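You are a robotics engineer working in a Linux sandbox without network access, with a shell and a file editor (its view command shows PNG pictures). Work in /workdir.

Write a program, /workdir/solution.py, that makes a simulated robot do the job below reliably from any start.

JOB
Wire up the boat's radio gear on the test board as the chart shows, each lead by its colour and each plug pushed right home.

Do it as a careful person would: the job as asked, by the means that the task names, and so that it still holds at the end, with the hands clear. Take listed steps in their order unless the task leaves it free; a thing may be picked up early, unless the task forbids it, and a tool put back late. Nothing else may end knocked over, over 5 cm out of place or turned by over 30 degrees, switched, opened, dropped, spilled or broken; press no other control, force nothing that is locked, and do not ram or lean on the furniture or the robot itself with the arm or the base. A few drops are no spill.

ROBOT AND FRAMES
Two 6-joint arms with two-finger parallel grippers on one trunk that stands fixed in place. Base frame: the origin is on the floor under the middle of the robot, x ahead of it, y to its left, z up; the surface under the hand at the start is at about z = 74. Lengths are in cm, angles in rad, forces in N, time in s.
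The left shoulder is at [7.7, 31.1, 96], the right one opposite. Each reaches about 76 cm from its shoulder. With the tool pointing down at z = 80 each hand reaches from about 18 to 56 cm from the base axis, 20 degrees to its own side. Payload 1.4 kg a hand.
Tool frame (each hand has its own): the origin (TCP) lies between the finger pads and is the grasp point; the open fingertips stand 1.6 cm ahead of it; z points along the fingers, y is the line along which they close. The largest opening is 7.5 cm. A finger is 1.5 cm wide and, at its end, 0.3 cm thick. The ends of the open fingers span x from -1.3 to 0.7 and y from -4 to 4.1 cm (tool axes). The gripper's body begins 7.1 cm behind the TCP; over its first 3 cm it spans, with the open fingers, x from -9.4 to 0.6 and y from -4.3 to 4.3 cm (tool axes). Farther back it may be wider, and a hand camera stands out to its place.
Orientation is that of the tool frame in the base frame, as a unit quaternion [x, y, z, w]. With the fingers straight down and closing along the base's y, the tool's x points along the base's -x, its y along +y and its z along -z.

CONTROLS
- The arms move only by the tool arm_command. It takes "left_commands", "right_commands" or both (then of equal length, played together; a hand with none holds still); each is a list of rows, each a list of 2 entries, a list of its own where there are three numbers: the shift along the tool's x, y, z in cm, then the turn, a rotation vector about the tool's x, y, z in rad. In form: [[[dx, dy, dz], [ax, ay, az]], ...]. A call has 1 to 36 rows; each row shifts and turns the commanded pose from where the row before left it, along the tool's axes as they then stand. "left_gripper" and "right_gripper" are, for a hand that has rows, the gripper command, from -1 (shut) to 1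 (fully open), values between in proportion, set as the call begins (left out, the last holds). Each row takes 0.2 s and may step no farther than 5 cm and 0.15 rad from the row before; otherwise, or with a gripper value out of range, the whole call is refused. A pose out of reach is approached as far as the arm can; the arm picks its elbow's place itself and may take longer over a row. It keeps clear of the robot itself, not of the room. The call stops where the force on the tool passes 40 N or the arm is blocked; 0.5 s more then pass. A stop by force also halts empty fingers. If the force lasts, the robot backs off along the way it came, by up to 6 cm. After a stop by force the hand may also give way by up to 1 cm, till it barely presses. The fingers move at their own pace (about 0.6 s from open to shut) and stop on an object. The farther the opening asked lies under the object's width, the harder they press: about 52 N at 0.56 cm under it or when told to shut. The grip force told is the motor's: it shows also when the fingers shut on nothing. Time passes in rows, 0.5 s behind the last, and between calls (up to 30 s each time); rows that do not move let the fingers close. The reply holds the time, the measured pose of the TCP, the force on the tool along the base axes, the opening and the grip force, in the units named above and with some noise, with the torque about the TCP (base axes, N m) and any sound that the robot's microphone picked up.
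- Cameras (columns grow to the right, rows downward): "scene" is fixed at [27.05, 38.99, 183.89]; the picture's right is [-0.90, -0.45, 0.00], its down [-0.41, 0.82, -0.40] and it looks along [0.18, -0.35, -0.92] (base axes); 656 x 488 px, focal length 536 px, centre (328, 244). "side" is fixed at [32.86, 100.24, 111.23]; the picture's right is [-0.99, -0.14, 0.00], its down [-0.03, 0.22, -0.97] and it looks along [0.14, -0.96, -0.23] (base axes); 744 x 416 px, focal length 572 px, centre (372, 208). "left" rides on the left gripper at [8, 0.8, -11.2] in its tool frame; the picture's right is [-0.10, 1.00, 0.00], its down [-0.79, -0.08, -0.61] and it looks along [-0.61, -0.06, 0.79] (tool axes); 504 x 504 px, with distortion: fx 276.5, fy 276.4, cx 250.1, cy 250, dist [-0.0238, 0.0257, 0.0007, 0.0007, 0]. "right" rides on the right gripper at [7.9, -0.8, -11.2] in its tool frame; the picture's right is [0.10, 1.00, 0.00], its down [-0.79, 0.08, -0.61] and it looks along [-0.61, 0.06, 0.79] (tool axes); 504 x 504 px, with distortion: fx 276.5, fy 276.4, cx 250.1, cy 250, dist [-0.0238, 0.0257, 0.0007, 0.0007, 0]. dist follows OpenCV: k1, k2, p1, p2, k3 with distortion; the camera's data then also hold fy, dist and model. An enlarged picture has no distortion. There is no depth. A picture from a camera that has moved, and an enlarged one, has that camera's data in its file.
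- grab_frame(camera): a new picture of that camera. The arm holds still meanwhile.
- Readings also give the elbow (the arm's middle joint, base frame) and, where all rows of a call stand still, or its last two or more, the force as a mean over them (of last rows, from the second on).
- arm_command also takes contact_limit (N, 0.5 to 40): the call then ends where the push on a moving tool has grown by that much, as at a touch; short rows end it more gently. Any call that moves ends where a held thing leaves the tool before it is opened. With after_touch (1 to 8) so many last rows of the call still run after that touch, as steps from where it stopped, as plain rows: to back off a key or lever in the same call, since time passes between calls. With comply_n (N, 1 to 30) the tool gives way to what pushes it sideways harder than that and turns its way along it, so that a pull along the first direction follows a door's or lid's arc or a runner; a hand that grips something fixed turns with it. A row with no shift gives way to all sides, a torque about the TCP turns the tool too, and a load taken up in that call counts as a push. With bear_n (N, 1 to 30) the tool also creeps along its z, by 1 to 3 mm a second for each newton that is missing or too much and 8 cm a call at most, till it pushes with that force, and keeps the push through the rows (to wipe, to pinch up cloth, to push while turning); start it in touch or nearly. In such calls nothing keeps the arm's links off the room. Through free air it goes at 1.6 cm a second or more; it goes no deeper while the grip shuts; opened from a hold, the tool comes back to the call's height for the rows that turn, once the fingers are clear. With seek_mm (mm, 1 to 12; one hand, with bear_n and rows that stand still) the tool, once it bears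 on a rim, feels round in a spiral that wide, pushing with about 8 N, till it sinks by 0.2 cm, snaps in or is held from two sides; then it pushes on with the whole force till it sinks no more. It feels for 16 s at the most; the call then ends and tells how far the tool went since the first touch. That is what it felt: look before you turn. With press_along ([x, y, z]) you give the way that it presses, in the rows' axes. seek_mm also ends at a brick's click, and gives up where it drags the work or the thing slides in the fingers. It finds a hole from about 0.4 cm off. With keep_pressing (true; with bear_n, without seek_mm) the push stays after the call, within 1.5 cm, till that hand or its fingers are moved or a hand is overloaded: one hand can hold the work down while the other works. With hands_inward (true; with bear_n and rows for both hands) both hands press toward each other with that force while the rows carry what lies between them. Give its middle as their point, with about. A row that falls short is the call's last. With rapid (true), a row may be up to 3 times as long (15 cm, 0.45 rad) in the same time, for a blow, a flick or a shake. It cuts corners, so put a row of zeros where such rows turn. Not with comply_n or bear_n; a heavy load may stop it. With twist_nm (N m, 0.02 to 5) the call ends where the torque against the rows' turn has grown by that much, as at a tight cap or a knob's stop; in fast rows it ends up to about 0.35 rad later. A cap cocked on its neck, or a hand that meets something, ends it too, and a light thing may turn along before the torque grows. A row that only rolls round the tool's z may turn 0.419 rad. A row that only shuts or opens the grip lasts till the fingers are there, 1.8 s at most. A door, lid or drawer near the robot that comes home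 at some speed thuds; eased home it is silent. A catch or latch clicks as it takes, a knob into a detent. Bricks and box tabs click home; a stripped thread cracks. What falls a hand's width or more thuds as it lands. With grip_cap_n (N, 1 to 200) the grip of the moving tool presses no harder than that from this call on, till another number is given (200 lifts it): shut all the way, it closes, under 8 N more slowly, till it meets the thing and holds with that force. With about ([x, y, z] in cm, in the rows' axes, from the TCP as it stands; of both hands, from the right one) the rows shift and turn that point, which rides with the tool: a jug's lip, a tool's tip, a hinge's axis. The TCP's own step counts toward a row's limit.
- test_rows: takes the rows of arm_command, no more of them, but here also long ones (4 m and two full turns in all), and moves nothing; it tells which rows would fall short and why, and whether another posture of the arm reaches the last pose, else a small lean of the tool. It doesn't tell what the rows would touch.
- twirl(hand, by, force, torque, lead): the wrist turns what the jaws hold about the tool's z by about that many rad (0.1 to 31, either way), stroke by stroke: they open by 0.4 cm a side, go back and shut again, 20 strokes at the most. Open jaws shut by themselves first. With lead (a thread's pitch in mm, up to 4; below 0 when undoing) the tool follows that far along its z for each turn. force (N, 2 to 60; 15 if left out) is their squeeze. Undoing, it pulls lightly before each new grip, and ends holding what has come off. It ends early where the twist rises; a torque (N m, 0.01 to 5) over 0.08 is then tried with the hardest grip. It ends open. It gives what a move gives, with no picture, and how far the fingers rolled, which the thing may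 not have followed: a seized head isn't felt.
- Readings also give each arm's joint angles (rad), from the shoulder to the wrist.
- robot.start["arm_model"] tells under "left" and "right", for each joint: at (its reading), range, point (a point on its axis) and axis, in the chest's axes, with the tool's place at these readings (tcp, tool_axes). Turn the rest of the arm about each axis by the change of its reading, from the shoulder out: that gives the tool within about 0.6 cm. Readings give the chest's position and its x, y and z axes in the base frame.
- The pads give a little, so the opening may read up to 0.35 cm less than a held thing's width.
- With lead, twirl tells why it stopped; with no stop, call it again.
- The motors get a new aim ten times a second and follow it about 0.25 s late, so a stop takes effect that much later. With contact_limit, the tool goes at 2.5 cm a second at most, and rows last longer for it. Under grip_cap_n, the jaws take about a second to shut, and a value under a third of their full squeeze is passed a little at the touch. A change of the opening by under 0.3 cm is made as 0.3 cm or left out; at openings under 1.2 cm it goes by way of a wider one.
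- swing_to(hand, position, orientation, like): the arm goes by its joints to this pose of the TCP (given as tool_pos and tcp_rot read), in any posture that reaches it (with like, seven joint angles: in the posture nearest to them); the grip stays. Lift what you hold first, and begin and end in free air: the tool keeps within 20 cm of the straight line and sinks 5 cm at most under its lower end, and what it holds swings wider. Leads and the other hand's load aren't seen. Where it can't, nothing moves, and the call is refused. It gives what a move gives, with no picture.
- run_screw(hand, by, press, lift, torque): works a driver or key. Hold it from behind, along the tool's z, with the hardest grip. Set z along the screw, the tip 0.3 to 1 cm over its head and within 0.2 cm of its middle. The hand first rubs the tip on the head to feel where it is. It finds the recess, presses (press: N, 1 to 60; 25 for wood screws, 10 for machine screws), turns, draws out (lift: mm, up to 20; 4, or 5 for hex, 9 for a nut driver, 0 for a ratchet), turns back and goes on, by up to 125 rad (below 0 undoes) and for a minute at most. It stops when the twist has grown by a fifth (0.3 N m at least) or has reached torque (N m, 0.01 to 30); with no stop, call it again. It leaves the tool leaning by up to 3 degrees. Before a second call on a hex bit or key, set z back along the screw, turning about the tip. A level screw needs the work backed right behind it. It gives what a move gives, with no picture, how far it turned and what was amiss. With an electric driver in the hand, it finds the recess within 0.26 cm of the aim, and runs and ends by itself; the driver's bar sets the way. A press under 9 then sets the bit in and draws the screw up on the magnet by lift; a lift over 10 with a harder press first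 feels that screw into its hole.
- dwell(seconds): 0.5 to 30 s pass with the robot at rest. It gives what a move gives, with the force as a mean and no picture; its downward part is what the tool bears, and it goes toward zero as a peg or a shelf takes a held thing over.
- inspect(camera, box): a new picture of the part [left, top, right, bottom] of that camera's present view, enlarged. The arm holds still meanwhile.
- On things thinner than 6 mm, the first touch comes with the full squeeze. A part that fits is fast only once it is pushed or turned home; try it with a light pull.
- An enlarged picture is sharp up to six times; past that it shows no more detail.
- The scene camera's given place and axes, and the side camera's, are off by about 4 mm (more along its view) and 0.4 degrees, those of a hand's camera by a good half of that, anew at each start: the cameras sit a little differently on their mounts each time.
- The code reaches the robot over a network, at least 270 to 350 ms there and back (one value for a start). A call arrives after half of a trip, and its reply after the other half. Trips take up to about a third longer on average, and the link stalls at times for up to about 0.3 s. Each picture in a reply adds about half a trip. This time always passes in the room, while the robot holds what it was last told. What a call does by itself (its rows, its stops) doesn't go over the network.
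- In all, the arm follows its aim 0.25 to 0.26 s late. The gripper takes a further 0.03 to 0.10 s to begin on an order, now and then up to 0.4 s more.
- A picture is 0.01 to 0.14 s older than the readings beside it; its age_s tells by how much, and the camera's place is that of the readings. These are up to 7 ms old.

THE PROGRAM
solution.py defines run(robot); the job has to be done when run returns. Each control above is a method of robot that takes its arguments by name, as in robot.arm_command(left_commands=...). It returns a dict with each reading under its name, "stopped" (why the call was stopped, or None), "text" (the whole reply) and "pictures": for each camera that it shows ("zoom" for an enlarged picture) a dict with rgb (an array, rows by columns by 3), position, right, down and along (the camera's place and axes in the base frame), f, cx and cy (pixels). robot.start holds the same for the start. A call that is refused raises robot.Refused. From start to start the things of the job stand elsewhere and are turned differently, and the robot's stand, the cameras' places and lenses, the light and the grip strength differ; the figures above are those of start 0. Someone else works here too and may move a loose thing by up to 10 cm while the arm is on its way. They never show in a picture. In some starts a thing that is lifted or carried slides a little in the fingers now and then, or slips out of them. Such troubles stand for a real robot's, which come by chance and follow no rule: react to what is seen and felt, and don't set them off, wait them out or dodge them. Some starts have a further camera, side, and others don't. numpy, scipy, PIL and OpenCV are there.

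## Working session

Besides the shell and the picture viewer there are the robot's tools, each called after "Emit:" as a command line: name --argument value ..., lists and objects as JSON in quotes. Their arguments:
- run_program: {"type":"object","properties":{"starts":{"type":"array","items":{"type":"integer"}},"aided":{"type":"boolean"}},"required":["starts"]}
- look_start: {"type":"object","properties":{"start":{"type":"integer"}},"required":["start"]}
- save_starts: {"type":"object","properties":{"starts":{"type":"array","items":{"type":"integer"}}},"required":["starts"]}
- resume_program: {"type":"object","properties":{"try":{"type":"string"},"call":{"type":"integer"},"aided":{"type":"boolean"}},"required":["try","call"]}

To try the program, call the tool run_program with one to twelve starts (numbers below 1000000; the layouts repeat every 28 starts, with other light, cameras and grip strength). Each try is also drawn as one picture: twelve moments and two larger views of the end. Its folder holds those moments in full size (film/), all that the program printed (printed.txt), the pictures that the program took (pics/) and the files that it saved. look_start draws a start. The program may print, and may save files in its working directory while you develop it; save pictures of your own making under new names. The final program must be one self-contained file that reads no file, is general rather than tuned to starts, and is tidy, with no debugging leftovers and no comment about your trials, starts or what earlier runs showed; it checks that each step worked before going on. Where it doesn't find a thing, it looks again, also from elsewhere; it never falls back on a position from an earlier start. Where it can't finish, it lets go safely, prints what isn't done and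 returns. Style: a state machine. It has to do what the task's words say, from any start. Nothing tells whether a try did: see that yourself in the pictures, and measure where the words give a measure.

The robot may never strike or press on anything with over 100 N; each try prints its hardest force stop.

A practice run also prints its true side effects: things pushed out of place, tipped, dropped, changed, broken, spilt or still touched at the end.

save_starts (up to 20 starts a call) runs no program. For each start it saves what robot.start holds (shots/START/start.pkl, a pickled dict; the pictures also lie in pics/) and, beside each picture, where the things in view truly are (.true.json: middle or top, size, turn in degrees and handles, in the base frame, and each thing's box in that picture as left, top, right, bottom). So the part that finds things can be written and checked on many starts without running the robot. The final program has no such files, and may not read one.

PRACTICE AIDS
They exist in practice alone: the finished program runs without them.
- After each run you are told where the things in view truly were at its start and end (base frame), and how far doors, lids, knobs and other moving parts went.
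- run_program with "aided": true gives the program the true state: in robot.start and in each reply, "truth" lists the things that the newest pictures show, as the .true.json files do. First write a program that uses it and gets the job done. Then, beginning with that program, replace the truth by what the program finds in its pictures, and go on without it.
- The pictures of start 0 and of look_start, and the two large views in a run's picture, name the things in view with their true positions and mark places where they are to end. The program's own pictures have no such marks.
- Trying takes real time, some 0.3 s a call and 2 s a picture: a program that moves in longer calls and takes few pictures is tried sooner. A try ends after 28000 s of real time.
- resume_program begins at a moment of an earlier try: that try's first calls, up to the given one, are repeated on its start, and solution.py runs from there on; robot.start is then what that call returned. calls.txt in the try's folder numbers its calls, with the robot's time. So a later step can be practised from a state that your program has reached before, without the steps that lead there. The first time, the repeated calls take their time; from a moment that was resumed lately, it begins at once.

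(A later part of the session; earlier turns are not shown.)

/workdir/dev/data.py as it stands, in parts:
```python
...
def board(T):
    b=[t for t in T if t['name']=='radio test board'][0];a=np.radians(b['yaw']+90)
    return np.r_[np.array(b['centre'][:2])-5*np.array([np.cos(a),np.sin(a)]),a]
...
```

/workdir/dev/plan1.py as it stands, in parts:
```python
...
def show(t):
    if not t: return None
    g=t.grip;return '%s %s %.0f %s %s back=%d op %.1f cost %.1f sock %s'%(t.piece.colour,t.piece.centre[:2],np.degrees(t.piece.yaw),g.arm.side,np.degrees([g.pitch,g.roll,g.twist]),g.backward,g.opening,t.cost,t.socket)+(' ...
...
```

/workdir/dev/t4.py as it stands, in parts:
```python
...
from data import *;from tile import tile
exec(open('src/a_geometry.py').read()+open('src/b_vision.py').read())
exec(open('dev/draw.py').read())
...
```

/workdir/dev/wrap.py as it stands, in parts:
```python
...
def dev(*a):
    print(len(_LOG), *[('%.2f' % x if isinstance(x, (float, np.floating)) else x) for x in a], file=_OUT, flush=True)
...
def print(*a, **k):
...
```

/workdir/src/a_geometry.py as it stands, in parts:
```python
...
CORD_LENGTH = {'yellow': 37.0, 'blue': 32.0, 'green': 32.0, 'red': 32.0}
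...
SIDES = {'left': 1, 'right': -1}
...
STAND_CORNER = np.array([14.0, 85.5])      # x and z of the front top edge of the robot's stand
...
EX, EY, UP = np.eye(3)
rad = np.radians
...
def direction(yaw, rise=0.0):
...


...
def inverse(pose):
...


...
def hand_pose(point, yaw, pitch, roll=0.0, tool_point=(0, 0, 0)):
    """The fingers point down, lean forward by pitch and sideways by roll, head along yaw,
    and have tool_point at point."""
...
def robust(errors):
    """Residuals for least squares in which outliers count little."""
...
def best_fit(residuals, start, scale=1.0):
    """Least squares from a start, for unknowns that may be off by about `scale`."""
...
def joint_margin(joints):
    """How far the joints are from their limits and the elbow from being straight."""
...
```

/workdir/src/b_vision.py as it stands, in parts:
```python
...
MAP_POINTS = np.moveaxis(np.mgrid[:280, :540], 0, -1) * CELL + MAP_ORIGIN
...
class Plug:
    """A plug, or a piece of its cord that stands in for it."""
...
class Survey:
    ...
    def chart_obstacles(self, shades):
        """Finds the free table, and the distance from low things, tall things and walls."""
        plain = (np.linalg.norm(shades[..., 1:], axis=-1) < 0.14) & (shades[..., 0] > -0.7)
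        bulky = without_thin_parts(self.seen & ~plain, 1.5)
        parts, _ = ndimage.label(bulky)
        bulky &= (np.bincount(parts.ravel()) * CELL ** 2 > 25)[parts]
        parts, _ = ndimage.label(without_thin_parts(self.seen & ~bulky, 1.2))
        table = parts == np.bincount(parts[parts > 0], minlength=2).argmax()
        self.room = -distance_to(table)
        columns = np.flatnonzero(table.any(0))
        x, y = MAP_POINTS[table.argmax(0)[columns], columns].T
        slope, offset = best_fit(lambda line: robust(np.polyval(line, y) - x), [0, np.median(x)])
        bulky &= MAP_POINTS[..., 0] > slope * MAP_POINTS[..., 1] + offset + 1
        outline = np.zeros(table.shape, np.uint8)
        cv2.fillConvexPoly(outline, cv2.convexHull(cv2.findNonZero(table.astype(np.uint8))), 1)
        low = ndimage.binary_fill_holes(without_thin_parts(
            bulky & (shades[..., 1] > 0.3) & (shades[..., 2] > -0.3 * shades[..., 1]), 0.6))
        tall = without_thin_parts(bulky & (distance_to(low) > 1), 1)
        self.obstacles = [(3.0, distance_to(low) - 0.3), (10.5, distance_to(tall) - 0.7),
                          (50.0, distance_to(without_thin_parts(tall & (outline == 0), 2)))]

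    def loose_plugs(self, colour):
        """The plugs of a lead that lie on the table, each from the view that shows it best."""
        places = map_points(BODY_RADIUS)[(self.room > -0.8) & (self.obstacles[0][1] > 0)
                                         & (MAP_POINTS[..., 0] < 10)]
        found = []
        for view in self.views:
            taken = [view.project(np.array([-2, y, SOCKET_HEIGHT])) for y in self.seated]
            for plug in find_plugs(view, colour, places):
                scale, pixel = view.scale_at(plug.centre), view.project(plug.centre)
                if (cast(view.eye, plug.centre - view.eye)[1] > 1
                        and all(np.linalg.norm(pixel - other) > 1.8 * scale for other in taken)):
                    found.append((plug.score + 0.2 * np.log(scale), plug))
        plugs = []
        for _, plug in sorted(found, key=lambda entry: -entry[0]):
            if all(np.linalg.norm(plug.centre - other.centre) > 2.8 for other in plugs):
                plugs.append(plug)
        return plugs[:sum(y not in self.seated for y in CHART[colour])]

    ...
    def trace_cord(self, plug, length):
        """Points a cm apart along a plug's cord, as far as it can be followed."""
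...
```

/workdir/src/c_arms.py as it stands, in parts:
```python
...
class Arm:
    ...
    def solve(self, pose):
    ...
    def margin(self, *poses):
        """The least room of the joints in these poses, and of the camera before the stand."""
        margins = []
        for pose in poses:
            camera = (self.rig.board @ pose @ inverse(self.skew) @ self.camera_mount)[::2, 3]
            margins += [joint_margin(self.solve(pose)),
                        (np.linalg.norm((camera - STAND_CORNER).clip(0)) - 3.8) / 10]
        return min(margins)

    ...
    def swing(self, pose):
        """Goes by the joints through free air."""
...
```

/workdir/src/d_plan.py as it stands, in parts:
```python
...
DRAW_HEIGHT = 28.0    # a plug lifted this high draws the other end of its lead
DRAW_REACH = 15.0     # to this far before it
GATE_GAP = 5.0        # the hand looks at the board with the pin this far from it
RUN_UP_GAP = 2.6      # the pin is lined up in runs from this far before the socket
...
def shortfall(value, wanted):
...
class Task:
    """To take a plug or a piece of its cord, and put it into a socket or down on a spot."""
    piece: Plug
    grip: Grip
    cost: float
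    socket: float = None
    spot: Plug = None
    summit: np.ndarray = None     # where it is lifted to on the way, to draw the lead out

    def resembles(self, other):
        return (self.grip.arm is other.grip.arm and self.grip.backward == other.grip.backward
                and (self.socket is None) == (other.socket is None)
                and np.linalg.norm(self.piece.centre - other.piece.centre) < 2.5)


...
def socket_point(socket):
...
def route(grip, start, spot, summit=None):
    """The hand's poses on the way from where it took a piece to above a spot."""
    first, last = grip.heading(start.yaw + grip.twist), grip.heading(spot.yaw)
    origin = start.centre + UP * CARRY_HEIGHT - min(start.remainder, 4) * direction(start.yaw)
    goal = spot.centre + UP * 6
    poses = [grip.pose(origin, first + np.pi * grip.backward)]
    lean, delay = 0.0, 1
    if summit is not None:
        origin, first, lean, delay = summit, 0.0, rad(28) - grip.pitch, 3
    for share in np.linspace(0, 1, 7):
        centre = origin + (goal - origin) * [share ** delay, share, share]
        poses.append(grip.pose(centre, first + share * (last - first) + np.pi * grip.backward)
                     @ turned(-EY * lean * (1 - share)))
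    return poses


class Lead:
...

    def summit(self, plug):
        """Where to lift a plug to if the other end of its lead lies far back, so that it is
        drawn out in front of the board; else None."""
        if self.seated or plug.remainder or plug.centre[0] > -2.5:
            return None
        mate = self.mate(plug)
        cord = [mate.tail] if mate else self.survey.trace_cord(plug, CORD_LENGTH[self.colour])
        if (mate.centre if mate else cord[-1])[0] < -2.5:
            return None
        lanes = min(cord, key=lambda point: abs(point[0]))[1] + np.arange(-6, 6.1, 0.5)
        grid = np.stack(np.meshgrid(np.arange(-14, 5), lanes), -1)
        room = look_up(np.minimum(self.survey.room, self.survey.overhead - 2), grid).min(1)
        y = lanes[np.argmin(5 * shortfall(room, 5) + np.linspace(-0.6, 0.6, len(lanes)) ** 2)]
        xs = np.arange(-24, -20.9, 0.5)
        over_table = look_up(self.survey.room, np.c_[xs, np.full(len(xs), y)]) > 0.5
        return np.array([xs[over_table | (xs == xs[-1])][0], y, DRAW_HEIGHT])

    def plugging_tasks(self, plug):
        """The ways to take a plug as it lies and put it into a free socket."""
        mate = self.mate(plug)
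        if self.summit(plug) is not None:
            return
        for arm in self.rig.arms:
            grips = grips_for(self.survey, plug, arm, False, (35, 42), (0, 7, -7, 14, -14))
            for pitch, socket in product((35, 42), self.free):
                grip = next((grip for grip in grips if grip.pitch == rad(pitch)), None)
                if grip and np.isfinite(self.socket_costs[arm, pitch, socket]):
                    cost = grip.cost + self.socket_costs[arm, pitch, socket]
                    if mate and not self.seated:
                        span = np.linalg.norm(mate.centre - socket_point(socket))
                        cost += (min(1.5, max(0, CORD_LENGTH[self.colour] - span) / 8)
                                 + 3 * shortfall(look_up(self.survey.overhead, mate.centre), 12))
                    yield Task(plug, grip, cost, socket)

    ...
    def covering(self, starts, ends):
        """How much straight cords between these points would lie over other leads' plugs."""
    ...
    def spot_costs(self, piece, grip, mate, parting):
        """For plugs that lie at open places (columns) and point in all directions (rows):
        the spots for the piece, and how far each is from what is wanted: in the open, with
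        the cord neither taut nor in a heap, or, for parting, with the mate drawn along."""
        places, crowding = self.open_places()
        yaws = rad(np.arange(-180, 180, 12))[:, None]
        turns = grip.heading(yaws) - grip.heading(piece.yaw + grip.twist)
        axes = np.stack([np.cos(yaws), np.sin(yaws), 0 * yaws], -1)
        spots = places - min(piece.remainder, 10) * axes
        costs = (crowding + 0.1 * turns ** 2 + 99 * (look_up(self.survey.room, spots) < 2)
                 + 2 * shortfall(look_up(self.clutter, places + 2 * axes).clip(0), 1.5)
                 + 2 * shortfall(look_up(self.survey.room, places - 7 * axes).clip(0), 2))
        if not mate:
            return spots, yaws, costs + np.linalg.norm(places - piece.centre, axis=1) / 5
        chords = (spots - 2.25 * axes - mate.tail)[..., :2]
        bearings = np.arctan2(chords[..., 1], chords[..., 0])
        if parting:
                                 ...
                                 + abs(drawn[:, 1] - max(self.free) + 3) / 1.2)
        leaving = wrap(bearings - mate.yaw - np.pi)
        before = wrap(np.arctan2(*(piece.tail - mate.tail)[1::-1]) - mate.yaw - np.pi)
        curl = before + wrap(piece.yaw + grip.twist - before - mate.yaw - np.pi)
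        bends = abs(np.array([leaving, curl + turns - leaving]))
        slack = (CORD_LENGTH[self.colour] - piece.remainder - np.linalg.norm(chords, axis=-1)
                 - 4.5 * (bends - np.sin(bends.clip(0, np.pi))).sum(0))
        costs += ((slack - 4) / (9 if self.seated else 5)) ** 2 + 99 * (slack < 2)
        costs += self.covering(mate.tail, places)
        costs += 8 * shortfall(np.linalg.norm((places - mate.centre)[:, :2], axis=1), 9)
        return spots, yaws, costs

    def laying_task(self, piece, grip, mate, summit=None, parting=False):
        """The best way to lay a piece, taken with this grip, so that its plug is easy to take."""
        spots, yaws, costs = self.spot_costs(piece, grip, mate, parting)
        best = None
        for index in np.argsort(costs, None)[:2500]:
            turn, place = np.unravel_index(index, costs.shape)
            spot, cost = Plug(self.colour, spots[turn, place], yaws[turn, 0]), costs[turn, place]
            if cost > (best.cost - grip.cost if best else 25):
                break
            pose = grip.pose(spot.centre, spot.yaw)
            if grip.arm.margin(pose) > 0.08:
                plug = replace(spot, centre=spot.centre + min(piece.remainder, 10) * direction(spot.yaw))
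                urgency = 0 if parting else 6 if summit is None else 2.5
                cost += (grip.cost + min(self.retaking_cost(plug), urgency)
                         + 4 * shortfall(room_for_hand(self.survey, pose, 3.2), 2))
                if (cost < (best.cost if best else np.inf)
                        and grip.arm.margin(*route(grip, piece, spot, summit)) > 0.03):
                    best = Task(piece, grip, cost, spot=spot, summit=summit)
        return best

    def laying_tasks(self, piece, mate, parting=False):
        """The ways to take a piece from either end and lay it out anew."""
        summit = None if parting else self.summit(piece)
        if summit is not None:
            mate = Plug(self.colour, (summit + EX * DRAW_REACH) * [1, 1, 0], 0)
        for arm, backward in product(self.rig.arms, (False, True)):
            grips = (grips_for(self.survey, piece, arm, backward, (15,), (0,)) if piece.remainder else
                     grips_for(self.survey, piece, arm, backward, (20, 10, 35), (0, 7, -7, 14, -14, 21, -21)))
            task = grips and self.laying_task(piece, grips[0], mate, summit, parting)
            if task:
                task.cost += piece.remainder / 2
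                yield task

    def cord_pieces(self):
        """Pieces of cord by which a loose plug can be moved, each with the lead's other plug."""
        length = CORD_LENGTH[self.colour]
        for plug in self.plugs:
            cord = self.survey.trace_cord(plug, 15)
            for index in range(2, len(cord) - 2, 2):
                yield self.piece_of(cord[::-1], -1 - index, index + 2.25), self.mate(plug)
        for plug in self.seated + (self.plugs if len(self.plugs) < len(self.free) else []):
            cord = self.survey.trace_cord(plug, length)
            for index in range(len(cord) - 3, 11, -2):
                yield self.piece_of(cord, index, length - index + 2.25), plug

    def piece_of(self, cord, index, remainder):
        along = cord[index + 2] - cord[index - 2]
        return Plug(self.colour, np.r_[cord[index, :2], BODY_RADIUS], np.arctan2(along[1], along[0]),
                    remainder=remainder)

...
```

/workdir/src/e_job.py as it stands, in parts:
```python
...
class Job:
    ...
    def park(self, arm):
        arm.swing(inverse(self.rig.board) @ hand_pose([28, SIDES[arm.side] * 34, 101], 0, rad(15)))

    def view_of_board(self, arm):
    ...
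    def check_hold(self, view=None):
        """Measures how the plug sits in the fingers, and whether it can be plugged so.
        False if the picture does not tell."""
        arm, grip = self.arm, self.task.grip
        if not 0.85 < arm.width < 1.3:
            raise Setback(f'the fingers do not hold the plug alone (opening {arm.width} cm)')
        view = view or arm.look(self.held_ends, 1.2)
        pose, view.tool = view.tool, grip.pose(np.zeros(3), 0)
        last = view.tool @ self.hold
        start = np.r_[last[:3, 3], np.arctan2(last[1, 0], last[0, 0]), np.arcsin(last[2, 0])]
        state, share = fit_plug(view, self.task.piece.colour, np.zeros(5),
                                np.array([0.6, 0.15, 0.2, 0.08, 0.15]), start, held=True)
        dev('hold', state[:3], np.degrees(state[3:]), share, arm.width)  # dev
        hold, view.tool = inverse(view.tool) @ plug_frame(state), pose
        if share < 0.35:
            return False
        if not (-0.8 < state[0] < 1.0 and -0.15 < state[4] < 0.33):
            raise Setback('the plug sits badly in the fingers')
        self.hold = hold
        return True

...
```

View /workdir/v/t.png

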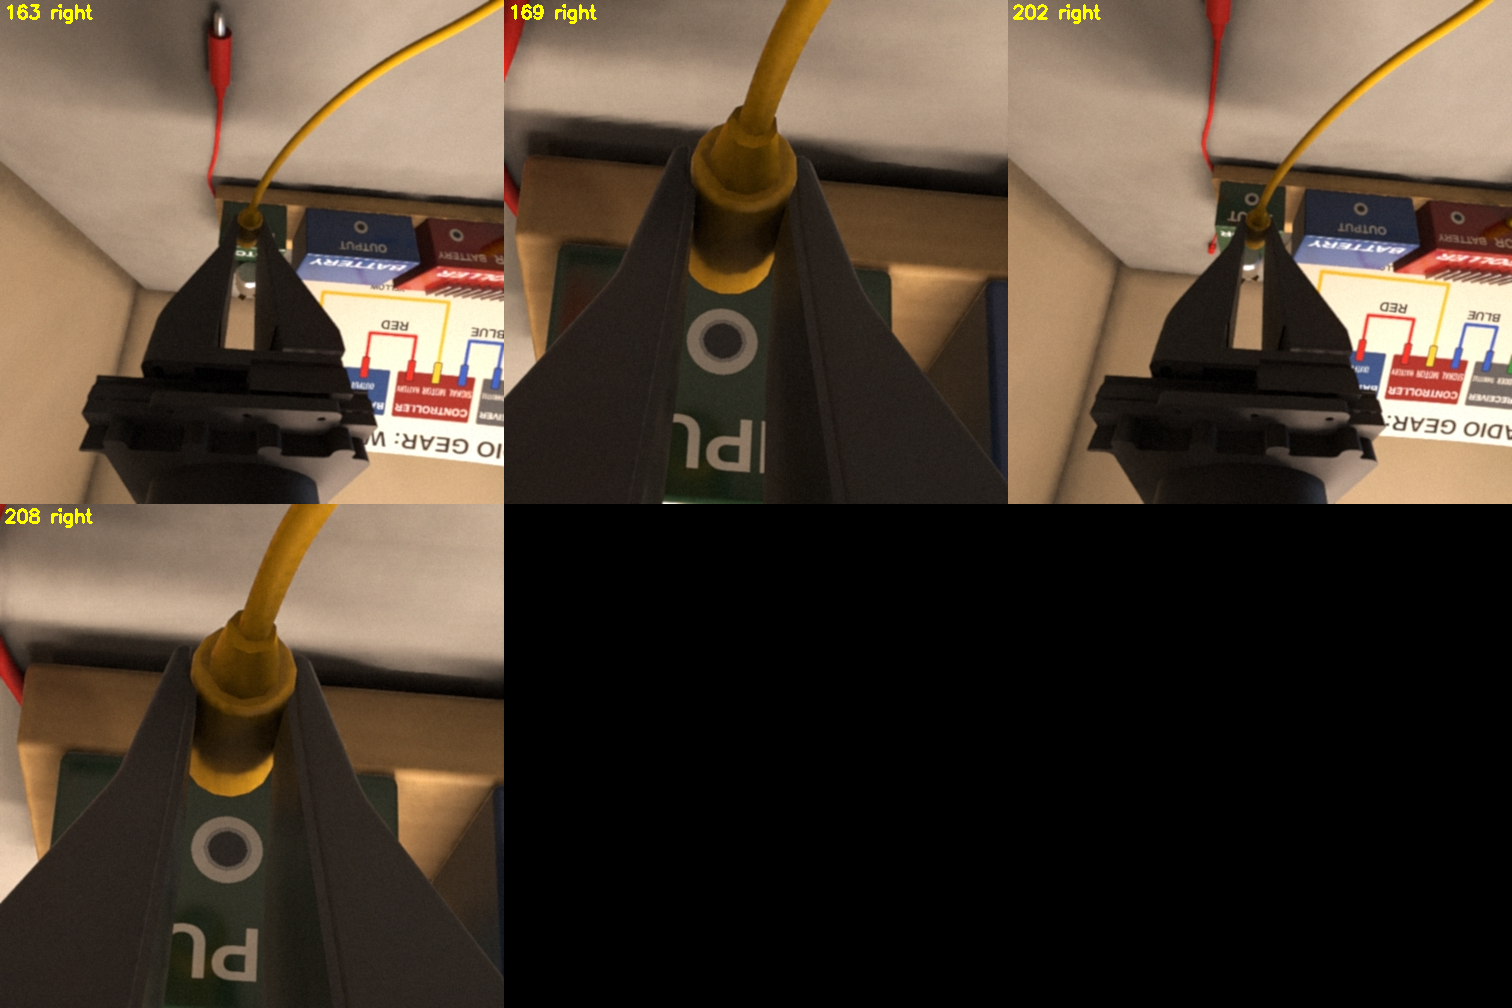

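```bash
cd /workdir; cat > dev/pushes.py <<'E'
import sys,re,glob
for d in sorted(sum([glob.glob('/workdir/runs/'+p) for p in sys.argv[1:]],[])):
    hold=None;out='';task=None
    def nums(l): return [float(x) for x in re.findall(r'-?\d+\.?\d*',l)]
    for l in open(d+'/dev.txt'):
        w=l.split()
        if len(w)<2: continue
        if w[1]=='TASK':
            if out and (out.count('|')>1 or 'S' not in out or len(out.split('|')[1].split())>2+6): print(d[-10:-7]+d[d.rfind('start')+5:],out)
            out='';task=l
        if w[1]=='hold' and nums(l)[6]>=.35: hold=nums(l)[1:]
        if w[1]=='holder': n=nums(l);t=task.split();out='%s %s%s %s hz%.1f '%(w[0],t[2][0],re.search(r'socket (\S+)',task)[1],re.search('left|right',task)[0][0],n[3]);new=True
        if w[1]=='first': new=True
        if w[1]=='ring': ring=nums(l)[1:]
        if w[1]=='push':
            n=nums(l)
            if new: out+='| x%.1f r%.0f ring%.1f q%.1f '%(hold[0],hold[4],ring[2],ring[3]);new=False
            out+='%d:%.1f,%.1f%s '%(n[1],n[2],n[4],'S' if 'snap' in l else '')
    if out and (out.count('|')>1 or 'S' not in out): print(d[-10:-7]+d[d.rfind('start')+5:],out)
E
sed -i "s/if out and (out.count('|')>1 or 'S' not in out or len(out.split('|')\[1\].split())>2+6): print/if out: print/; s/if out and (out.count('|')>1 or 'S' not in out): print/if out: print/" dev/pushes.py; python dev/pushes.py '029*' | cut -c1-230
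```

```text
0292 49 b5.80 r hz0.6 | x0.5 r2 ring-0.4 q0.2 15:1.5,0.2S 
0292 141 b12.00 l hz-0.4 | x-0.1 r7 ring-0.4 q0.5 15:1.1,0.1S 
0292 201 y0.80 r hz0.8 | x0.5 r4 ring-0.3 q0.3 15:1.2,0.1S 
0292 235 y-22.65 r hz0.7 | x0.6 r-4 ring0.1 q0.4 15:0.8,-0.1S 
0292 304 g23.20 l hz0.2 | x-0.1 r7 ring-0.4 q0.5 15:0.2,0.4 
0292 356 g23.20 l hz0.0 | x-0.0 r2 ring-0.3 q0.4 15:1.2,0.1S 
0292 392 g17.00 l hz-0.8 | x-0.5 r4 ring-0.2 q0.4 15:1.2,0.1S 
0292 451 r-4.20 r hz0.2 | x0.8 r4 ring-0.8 q0.1 15:1.2,0.1S 
0292 486 r-13.05 r hz0.3 | x0.8 r1 ring-0.4 q0.4 15:0.9,0.0S 
0293 46 b5.80 r hz-0.1 | x-0.1 r1 ring-0.4 q0.5 15:0.7,0.2S 
0293 80 b12.00 l hz-0.1 | x-0.4 r2 ring-0.1 q0.2 15:0.9,0.2S 
0293 113 y0.80 r hz-0.3 | x-0.6 r1 ring-0.2 q0.2 15:0.7,0.0S 
0293 145 y-22.65 r hz0.5 | x-0.5 r5 ring-0.6 q0.3 15:0.6,0.2S 
0293 203 g23.20 l hz-0.4 | x0.2 r1 ring-0.1 q0.2 15:1.0,0.1S 
0293 239 g17.00 l hz-0.5 | x-0.1 r2 ring-0.0 q0.2 15:1.3,0.1S 
0293 329 r-4.20 r hz-0.0 | x-0.7 r9 ring-0.3 q0.3 15:0.3,0.1 | x-0.7 r9 ring-0.3 q0.6 15:0.2,0.1 | x-0.8 r9 ring-0.3 q0.3 15:0.3,0.0 | x-0.8 r8 ring-0.4 q0.3 15:0.1,0.1 | x-0.7 r9 ring-0.3 q0.4 15:0.3,0.1 
0293 409 r-4.20 r hz0.2 | x0.1 r10 ring-0.2 q0.2 15:0.9,0.0S 
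0293 465 r-13.05 r hz0.3 | x-0.5 r2 ring-0.2 q0.3 15:0.8,0.1S 
0294 45 b5.80 r hz0.5 | x-0.1 r0 ring-0.3 q0.3 15:-0.2,-1.6 | x-0.0 r0 ring-0.3 q0.5 15:1.2,0.1S 
0294 99 b12.00 l hz-0.2 | x-0.1 r0 ring0.0 q0.6 15:1.0,0.2S 
0294 133 y0.80 r hz0.5 | x0.5 r2 ring-0.1 q0.2 15:1.0,-0.0S 
0294 167 y-22.65 r hz1.4 | x-0.3 r3 ring-0.5 q0.2 15:0.8,-0.3 18:1.8,0.6 
0294 206 y-22.65 r hz1.1 | x-0.2 r3 ring-0.6 q0.1 15:1.0,0.0S 
0294 274 g23.20 l hz0.2 | x-0.2 r-1 ring-0.1 q0.5 15:1.1,0.2S 
0294 413 r-13.05 r hz1.1 | x0.2 r1 ring-0.0 q0.2 15:-0.2,-0.7 | x0.3 r19 ring-0.0 q0.2 15:0.6,0.1S 
0294 453 r-4.20 r hz0.5 | x-0.2 r1 ring0.1 q0.3 15:0.8,0.0S 
0294 501 g17.00 l hz0.2 | x0.1 r-1 ring0.1 q0.2 15:1.1,0.2S 
0296 44 b5.80 r hz-0.2 | x0.0 r1 ring-0.1 q0.3 15:1.2,0.2S 
0296 131 b12.00 l hz0.8 | x-0.3 r-1 ring-0.0 q0.2 15:0.7,0.2S 
0296 165 y0.80 r hz-0.2 | x0.3 r4 ring-0.1 q0.1 15:-0.3,-1.1 | x0.3 r4 ring0.0 q0.2 15:0.6,0.1S 
0296 206 y-22.65 r hz0.4 | x0.1 r2 ring-0.3 q0.3 15:0.8,0.1S 
0296 297 g23.20 l hz-0.1 | x0.2 r-1 ring-0.4 q0.2 15:0.2,0.6 | x0.2 r-0 ring-0.2 q0.2 15:1.4,-0.1S 
0296 375 r-4.20 r hz0.4 | x0.5 r-1 ring-0.2 q0.3 15:1.2,0.1S 
0296 487 r-13.05 r hz0.0 | x-0.1 r0 ring-0.1 q0.4 15:0.7,0.1S 
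```

```bash
cd /workdir; cp -r src /tmp/src_029; python - <<'E'
def sub(p,*pairs):
    s=open(p).read()
    for a,b in pairs:
        assert s.count(a)==1,(p,a,s.count(a))
        s=s.replace(a,b)
    open(p,'w').write(s)
sub('src/b_vision.py',
('''        slope, offset = best_fit(lambda line: robust(np.polyval(line, y) - x), [0, np.median(x)])
        bulky &= MAP_POINTS[..., 0] > slope * MAP_POINTS[..., 1] + offset + 1
''','''        self.edge = best_fit(lambda line: robust(np.polyval(line, y) - x), [0, np.median(x)])
        bulky &= self.inland(MAP_POINTS) > 1
'''),
('''    def loose_plugs(self, colour):
''','''    def inland(self, points):
        """How far points lie from the table's front edge."""
        return points[..., 0] - np.polyval(self.edge, points[..., 1])

    def loose_plugs(self, colour):
'''))
sub('src/c_arms.py',
('''            camera = (self.rig.board @ pose @ inverse(self.skew) @ self.camera_mount)[::2, 3]
            margins += [joint_margin(self.solve(pose)),
                        (np.linalg.norm((camera - STAND_CORNER).clip(0)) - 3.8) / 10]
''','''            x, y, z = (self.rig.board @ pose @ inverse(self.skew) @ self.camera_mount)[:3, 3]
            beyond = np.array([x - max(0, 2.5 - abs(y) / 5), z]) - STAND_CORNER
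            margins += [joint_margin(self.solve(pose)), (np.linalg.norm(beyond.clip(0)) - 3.8) / 10]
'''))
sub('src/e_job.py',
('''        arm.swing(inverse(self.rig.board) @ hand_pose([28, SIDES[arm.side] * 34, 101], 0, rad(15)))
''','''        sign, board = SIDES[arm.side], self.rig.board
        aside = sign * max(34, 35 + sign * board[1, 3])
        arm.swing(inverse(board) @ hand_pose([28, aside, 101], 0, rad(15)))
'''),
('''        if not (-0.8 < state[0] < 1.0 and -0.15 < state[4] < 0.33):
''','''        if not (2.5 * max(0, state[4]) - 0.95 < state[0] < 1.0 and -0.15 < state[4] < 0.33):
'''))
sub('src/d_plan.py',
('''DRAW_REACH = 15.0     # to this far before it
''','''DRAW_REACH = 8.5      # to this far from where its cord hangs down,
DROOP = 6.5           # which is this far behind it
'''),
('''    summit: np.ndarray = None     # where it is lifted to on the way, to draw the lead out
''','''    summit: np.ndarray = None     # where it is lifted to on the way, to draw the lead in
'''),
('''    if summit is not None:
        origin, first, lean, delay = summit, 0.0, rad(28) - grip.pitch, 3
''','''    if summit is not None:
        origin, delay = summit, 3
        first, lean = (last, 0.0) if start.remainder else (0.0, rad(28) - grip.pitch)
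'''),
('''    def summit(self, plug):
        """Where to lift a plug to if the other end of its lead lies far back, so that it is
        drawn out in front of the board; else None."""
        if self.seated or plug.remainder or plug.centre[0] > -2.5:
            return None
        mate = self.mate(plug)
        cord = [mate.tail] if mate else self.survey.trace_cord(plug, CORD_LENGTH[self.colour])
        if (mate.centre if mate else cord[-1])[0] < -2.5:
            return None
''','''    def drawing(self, plug):
        """If the other end of a plug's lead lies far back or hangs off the table: where to let
        the cord hang from, and where that brings the other end. Else None."""
        if self.seated or plug.remainder or plug.centre[0] > -2.5:
            return None
        mate = self.mate(plug)
        cord = [mate.tail] if mate else self.survey.trace_cord(plug, CORD_LENGTH[self.colour])
        if not mate and self.survey.inland(cord[-1]) < 1.5:
            landing = np.array([-9, np.clip(cord[-1, 1], -29, 29), 0])
            return landing + UP * (CORD_LENGTH[self.colour] + 1), landing
        if (mate.centre if mate else cord[-1])[0] < -2.5:
            return None
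'''),
('''        return np.array([xs[over_table | (xs == xs[-1])][0], y, DRAW_HEIGHT])
''','''        below = np.array([xs[over_table | (xs == xs[-1])][0] + DROOP, y, 0])
        return below + UP * DRAW_HEIGHT, below + EX * DRAW_REACH

    def hoisting(self, piece):
        """Where to lift a piece of a seated plug's cord to, to haul in an end that does not show."""
        if piece.remainder and self.seated and not self.plugs:
            held = CORD_LENGTH[self.colour] + 2.25 - piece.remainder
            return self.seated[0].tail + min(0.85 * held, piece.remainder) * direction(np.pi, rad(70))

    def straying(self, places, socket):
        """How much a plug at these places would be pushed about by its cord, perhaps over the
        table's edge, when its mate goes into this socket."""
        slack = CORD_LENGTH[self.colour] - np.linalg.norm(places - socket_point(socket), axis=-1)
        return np.clip(slack / 8, 0, 1.5) * (0.8 + 5 * shortfall(self.survey.inland(places), 11))
'''),
('''        if self.summit(plug) is not None:
            return
''','''        if self.drawing(plug):
            return
'''),
('''                        span = np.linalg.norm(mate.centre - socket_point(socket))
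                        cost += (min(1.5, max(0, CORD_LENGTH[self.colour] - span) / 8)
''','''                        cost += (self.straying(mate.centre, socket)
'''),
('''        costs += self.covering(mate.tail, places)
''','''        costs += self.covering(mate.tail, places)
        if not self.seated:
            costs += np.min([self.straying(places, socket) for socket in self.free], 0)
'''),
('''        summit = None if parting else self.summit(piece)
        if summit is not None:
            mate = Plug(self.colour, (summit + EX * DRAW_REACH) * [1, 1, 0], 0)
        for arm, backward in product(self.rig.arms, (False, True)):
''','''        drawing, summit = not parting and self.drawing(piece), self.hoisting(piece)
        for arm, backward in product(self.rig.arms, (False, True)):
            if drawing:
                summit = drawing[0] + DROOP * direction(np.pi * backward)
                mate = Plug(self.colour, drawing[1], 0)
'''),
('''                urgency = 0 if parting else 6 if summit is None else 2.5
''','''                urgency = 0 if parting else 6 if self.seated or summit is None else 2.5
'''),
('''            for index in range(len(cord) - 3, 11, -2):
''','''            for index in range(len(cord) - 1, 11, -2):
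'''),
('''        along = cord[index + 2] - cord[index - 2]
''','''        along = cord[min(index + 2, len(cord) - 1)] - cord[index - 2]
'''),
('''self.piece_of(cord[::-1], -1 - index, index + 2.25)''','''self.piece_of(cord[::-1], len(cord) - 1 - index, index + 2.25)'''),
)
s=open('src/d_plan.py').read()
s=s.replace('min(piece.remainder, 10)','0.8 * piece.remainder')
open('src/d_plan.py','w').write(s)
E
grep -n "0.8 \* piece" src/d_plan.py; cat dev/replay.py | head -70; cat dev/mkstate.py
```

```text
271:        spots = places - 0.8 * piece.remainder * axes
308:                plug = replace(spot, centre=spot.centre + 0.8 * piece.remainder * direction(spot.yaw))
"""capture(run) replays a run's own solution.py against its log; returns [(call, fn, view-state, args, kw, result)]"""
import sys,os,glob,pickle,copy,io,contextlib
sys.path.insert(0,'/workdir/dev')
from data import load,rundir
from tile import tile
def current():
    G={'__name__':'cur'};sys.modules['cur']=type(sys)('cur');G=sys.modules['cur'].__dict__
    exec(''.join(open(f).read() for f in sorted(glob.glob('/workdir/src/*.py')))+open('/workdir/dev/draw.py').read(),G);G['np'].set_printoptions(precision=2,suppress=True,linewidth=220);return G
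def capture(run,names=('fit_plug','fit_ring','fit_board','camera_shift'),keep=None):
    d=rundir(run);log=load(run);cwd=os.getcwd();os.makedirs('/tmp/rp',exist_ok=True);os.chdir('/tmp/rp')
    sys.modules['old']=type(sys)('old');G=sys.modules['old'].__dict__;exec(open(d+'/solution.py').read(),G);out=[];n=[0]
    class Ref(Exception): pass
    class R:
        start=log[0][2];Refused=Ref
        def __getattr__(s,name):
            def f(**k):
                n[0]+=1
                if n[0]>=len(log) or log[n[0]][0]!=name: raise KeyboardInterrupt
                return log[n[0]][2]
            return f
    def wrap(name):
        f=G[name]
        def g(view,*a,**k):
            if keep is not None and n[0] not in keep: return f(view,*a,**k)
            st=dict(view.__dict__);st['rgb']=st['rgb'].astype('f2');st['shades']=st['shades'].astype('f2');r=f(view,*a,**k);out.append((n[0],name,st,a,k,r));return r
        G[name]=g
    for x in names: wrap(x)
    G['dev_survey']=G['dev_state']=lambda *a:0
    try:
        with contextlib.redirect_stdout(io.StringIO()): G['run'](R())
    except KeyboardInterrupt: pass
    os.chdir(cwd);return out
def cached(run):
    f=f'/tmp/cap_{run}.pkl'
    if not os.path.exists(f): pickle.dump(capture(run),open(f,'wb'))
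    return pickle.load(open(f,'rb'))
def view_of(G,st):
    v=object.__new__(G['View']);v.__dict__.update(st);v.rgb=v.rgb.astype('f4');v.shades=v.shades.astype('f4');return v
def dots(im,px,c,r=1.2):
    import cv2
    for p in px: cv2.circle(im,(int(p[0]*16),int(p[1]*16)),int(r*16),c,-1,cv2.LINE_AA,4)
def refit(G,rec,gain=1.5):
    np=G['np'];n,name,st,a,k,r0=rec;v=view_of(G,st);im=np.clip(v.rgb*gain,0,255).astype('u1');r=G[name](v,*a,**k)
    if name=='fit_plug': dots(im,G['plug_outline'](v,r[0])[1],(0,255,255))
    if name=='fit_ring': t=np.arange(36)/36*6.283;dots(im,v.project(r[0]+G['RING_RADIUS']*np.stack([0*t,np.cos(t),np.sin(t)],1)),(0,255,255))
    if name=='fit_board':
        P,q,nn,ok=G['match_board_edges'](v,v.unhidden(),.25);dots(im,v.project(P[~ok]),(255,0,255),.8);dots(im,v.project(P[ok]),(0,255,0),.8)
    return r,im,v
"""python dev/mkstate.py RUN CALL... : replays RUN and pickles the job as the (last) state entered at that call -> /workdir/runs/RUN/stCALL.pkl"""
import sys,os,io,contextlib;sys.path.insert(0,'/workdir/dev')
from data import load,rundir
run=sys.argv[1];want=[int(x) for x in sys.argv[2:]];d=rundir(run);log=load(run);os.makedirs('/tmp/rp',exist_ok=True);os.chdir('/tmp/rp')
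sys.modules['old']=type(sys)('old');G=sys.modules['old'].__dict__;exec(open(d+'/solution.py').read(),G);n=[0]
class Ref(Exception): pass
class R:
    start=log[0][2];Refused=Ref
    def __getattr__(s,name):
        def f(**k):
            n[0]+=1
            if n[0]>max(want) or log[n[0]][0]!=name: raise KeyboardInterrupt
            return log[n[0]][2]
        return f
def hook(job,state):
    if n[0] in want:
        r=job.rig.robot;job.rig.robot=None
        G['_P'](open(f'{d}/st{n[0]}.pkl','wb')).dump((job,state.__name__));job.rig.robot=r;print(n[0],state.__name__,file=sys.stderr)
G['dev_state']=hook;G['dev_survey']=lambda *a:0
try:
    with contextlib.redirect_stdout(io.StringIO()): G['run'](R())
except KeyboardInterrupt: pass
```

```bash
cd /workdir && wc -l src/*.py && ls runs | tail -20
```

```text
  184 src/a_geometry.py
  595 src/b_vision.py
  182 src/c_arms.py
  379 src/d_plan.py
  429 src/e_job.py
 1769 total
019_start23
020_start23
021_start1
021_start14
021_start23
021_start8
022_start8
023_start8
024_start8
025_start1
026_start1
027_start1
028_start2
028_start3
028_start4
028_start5
029_start2
029_start3
029_start4
029_start6
```

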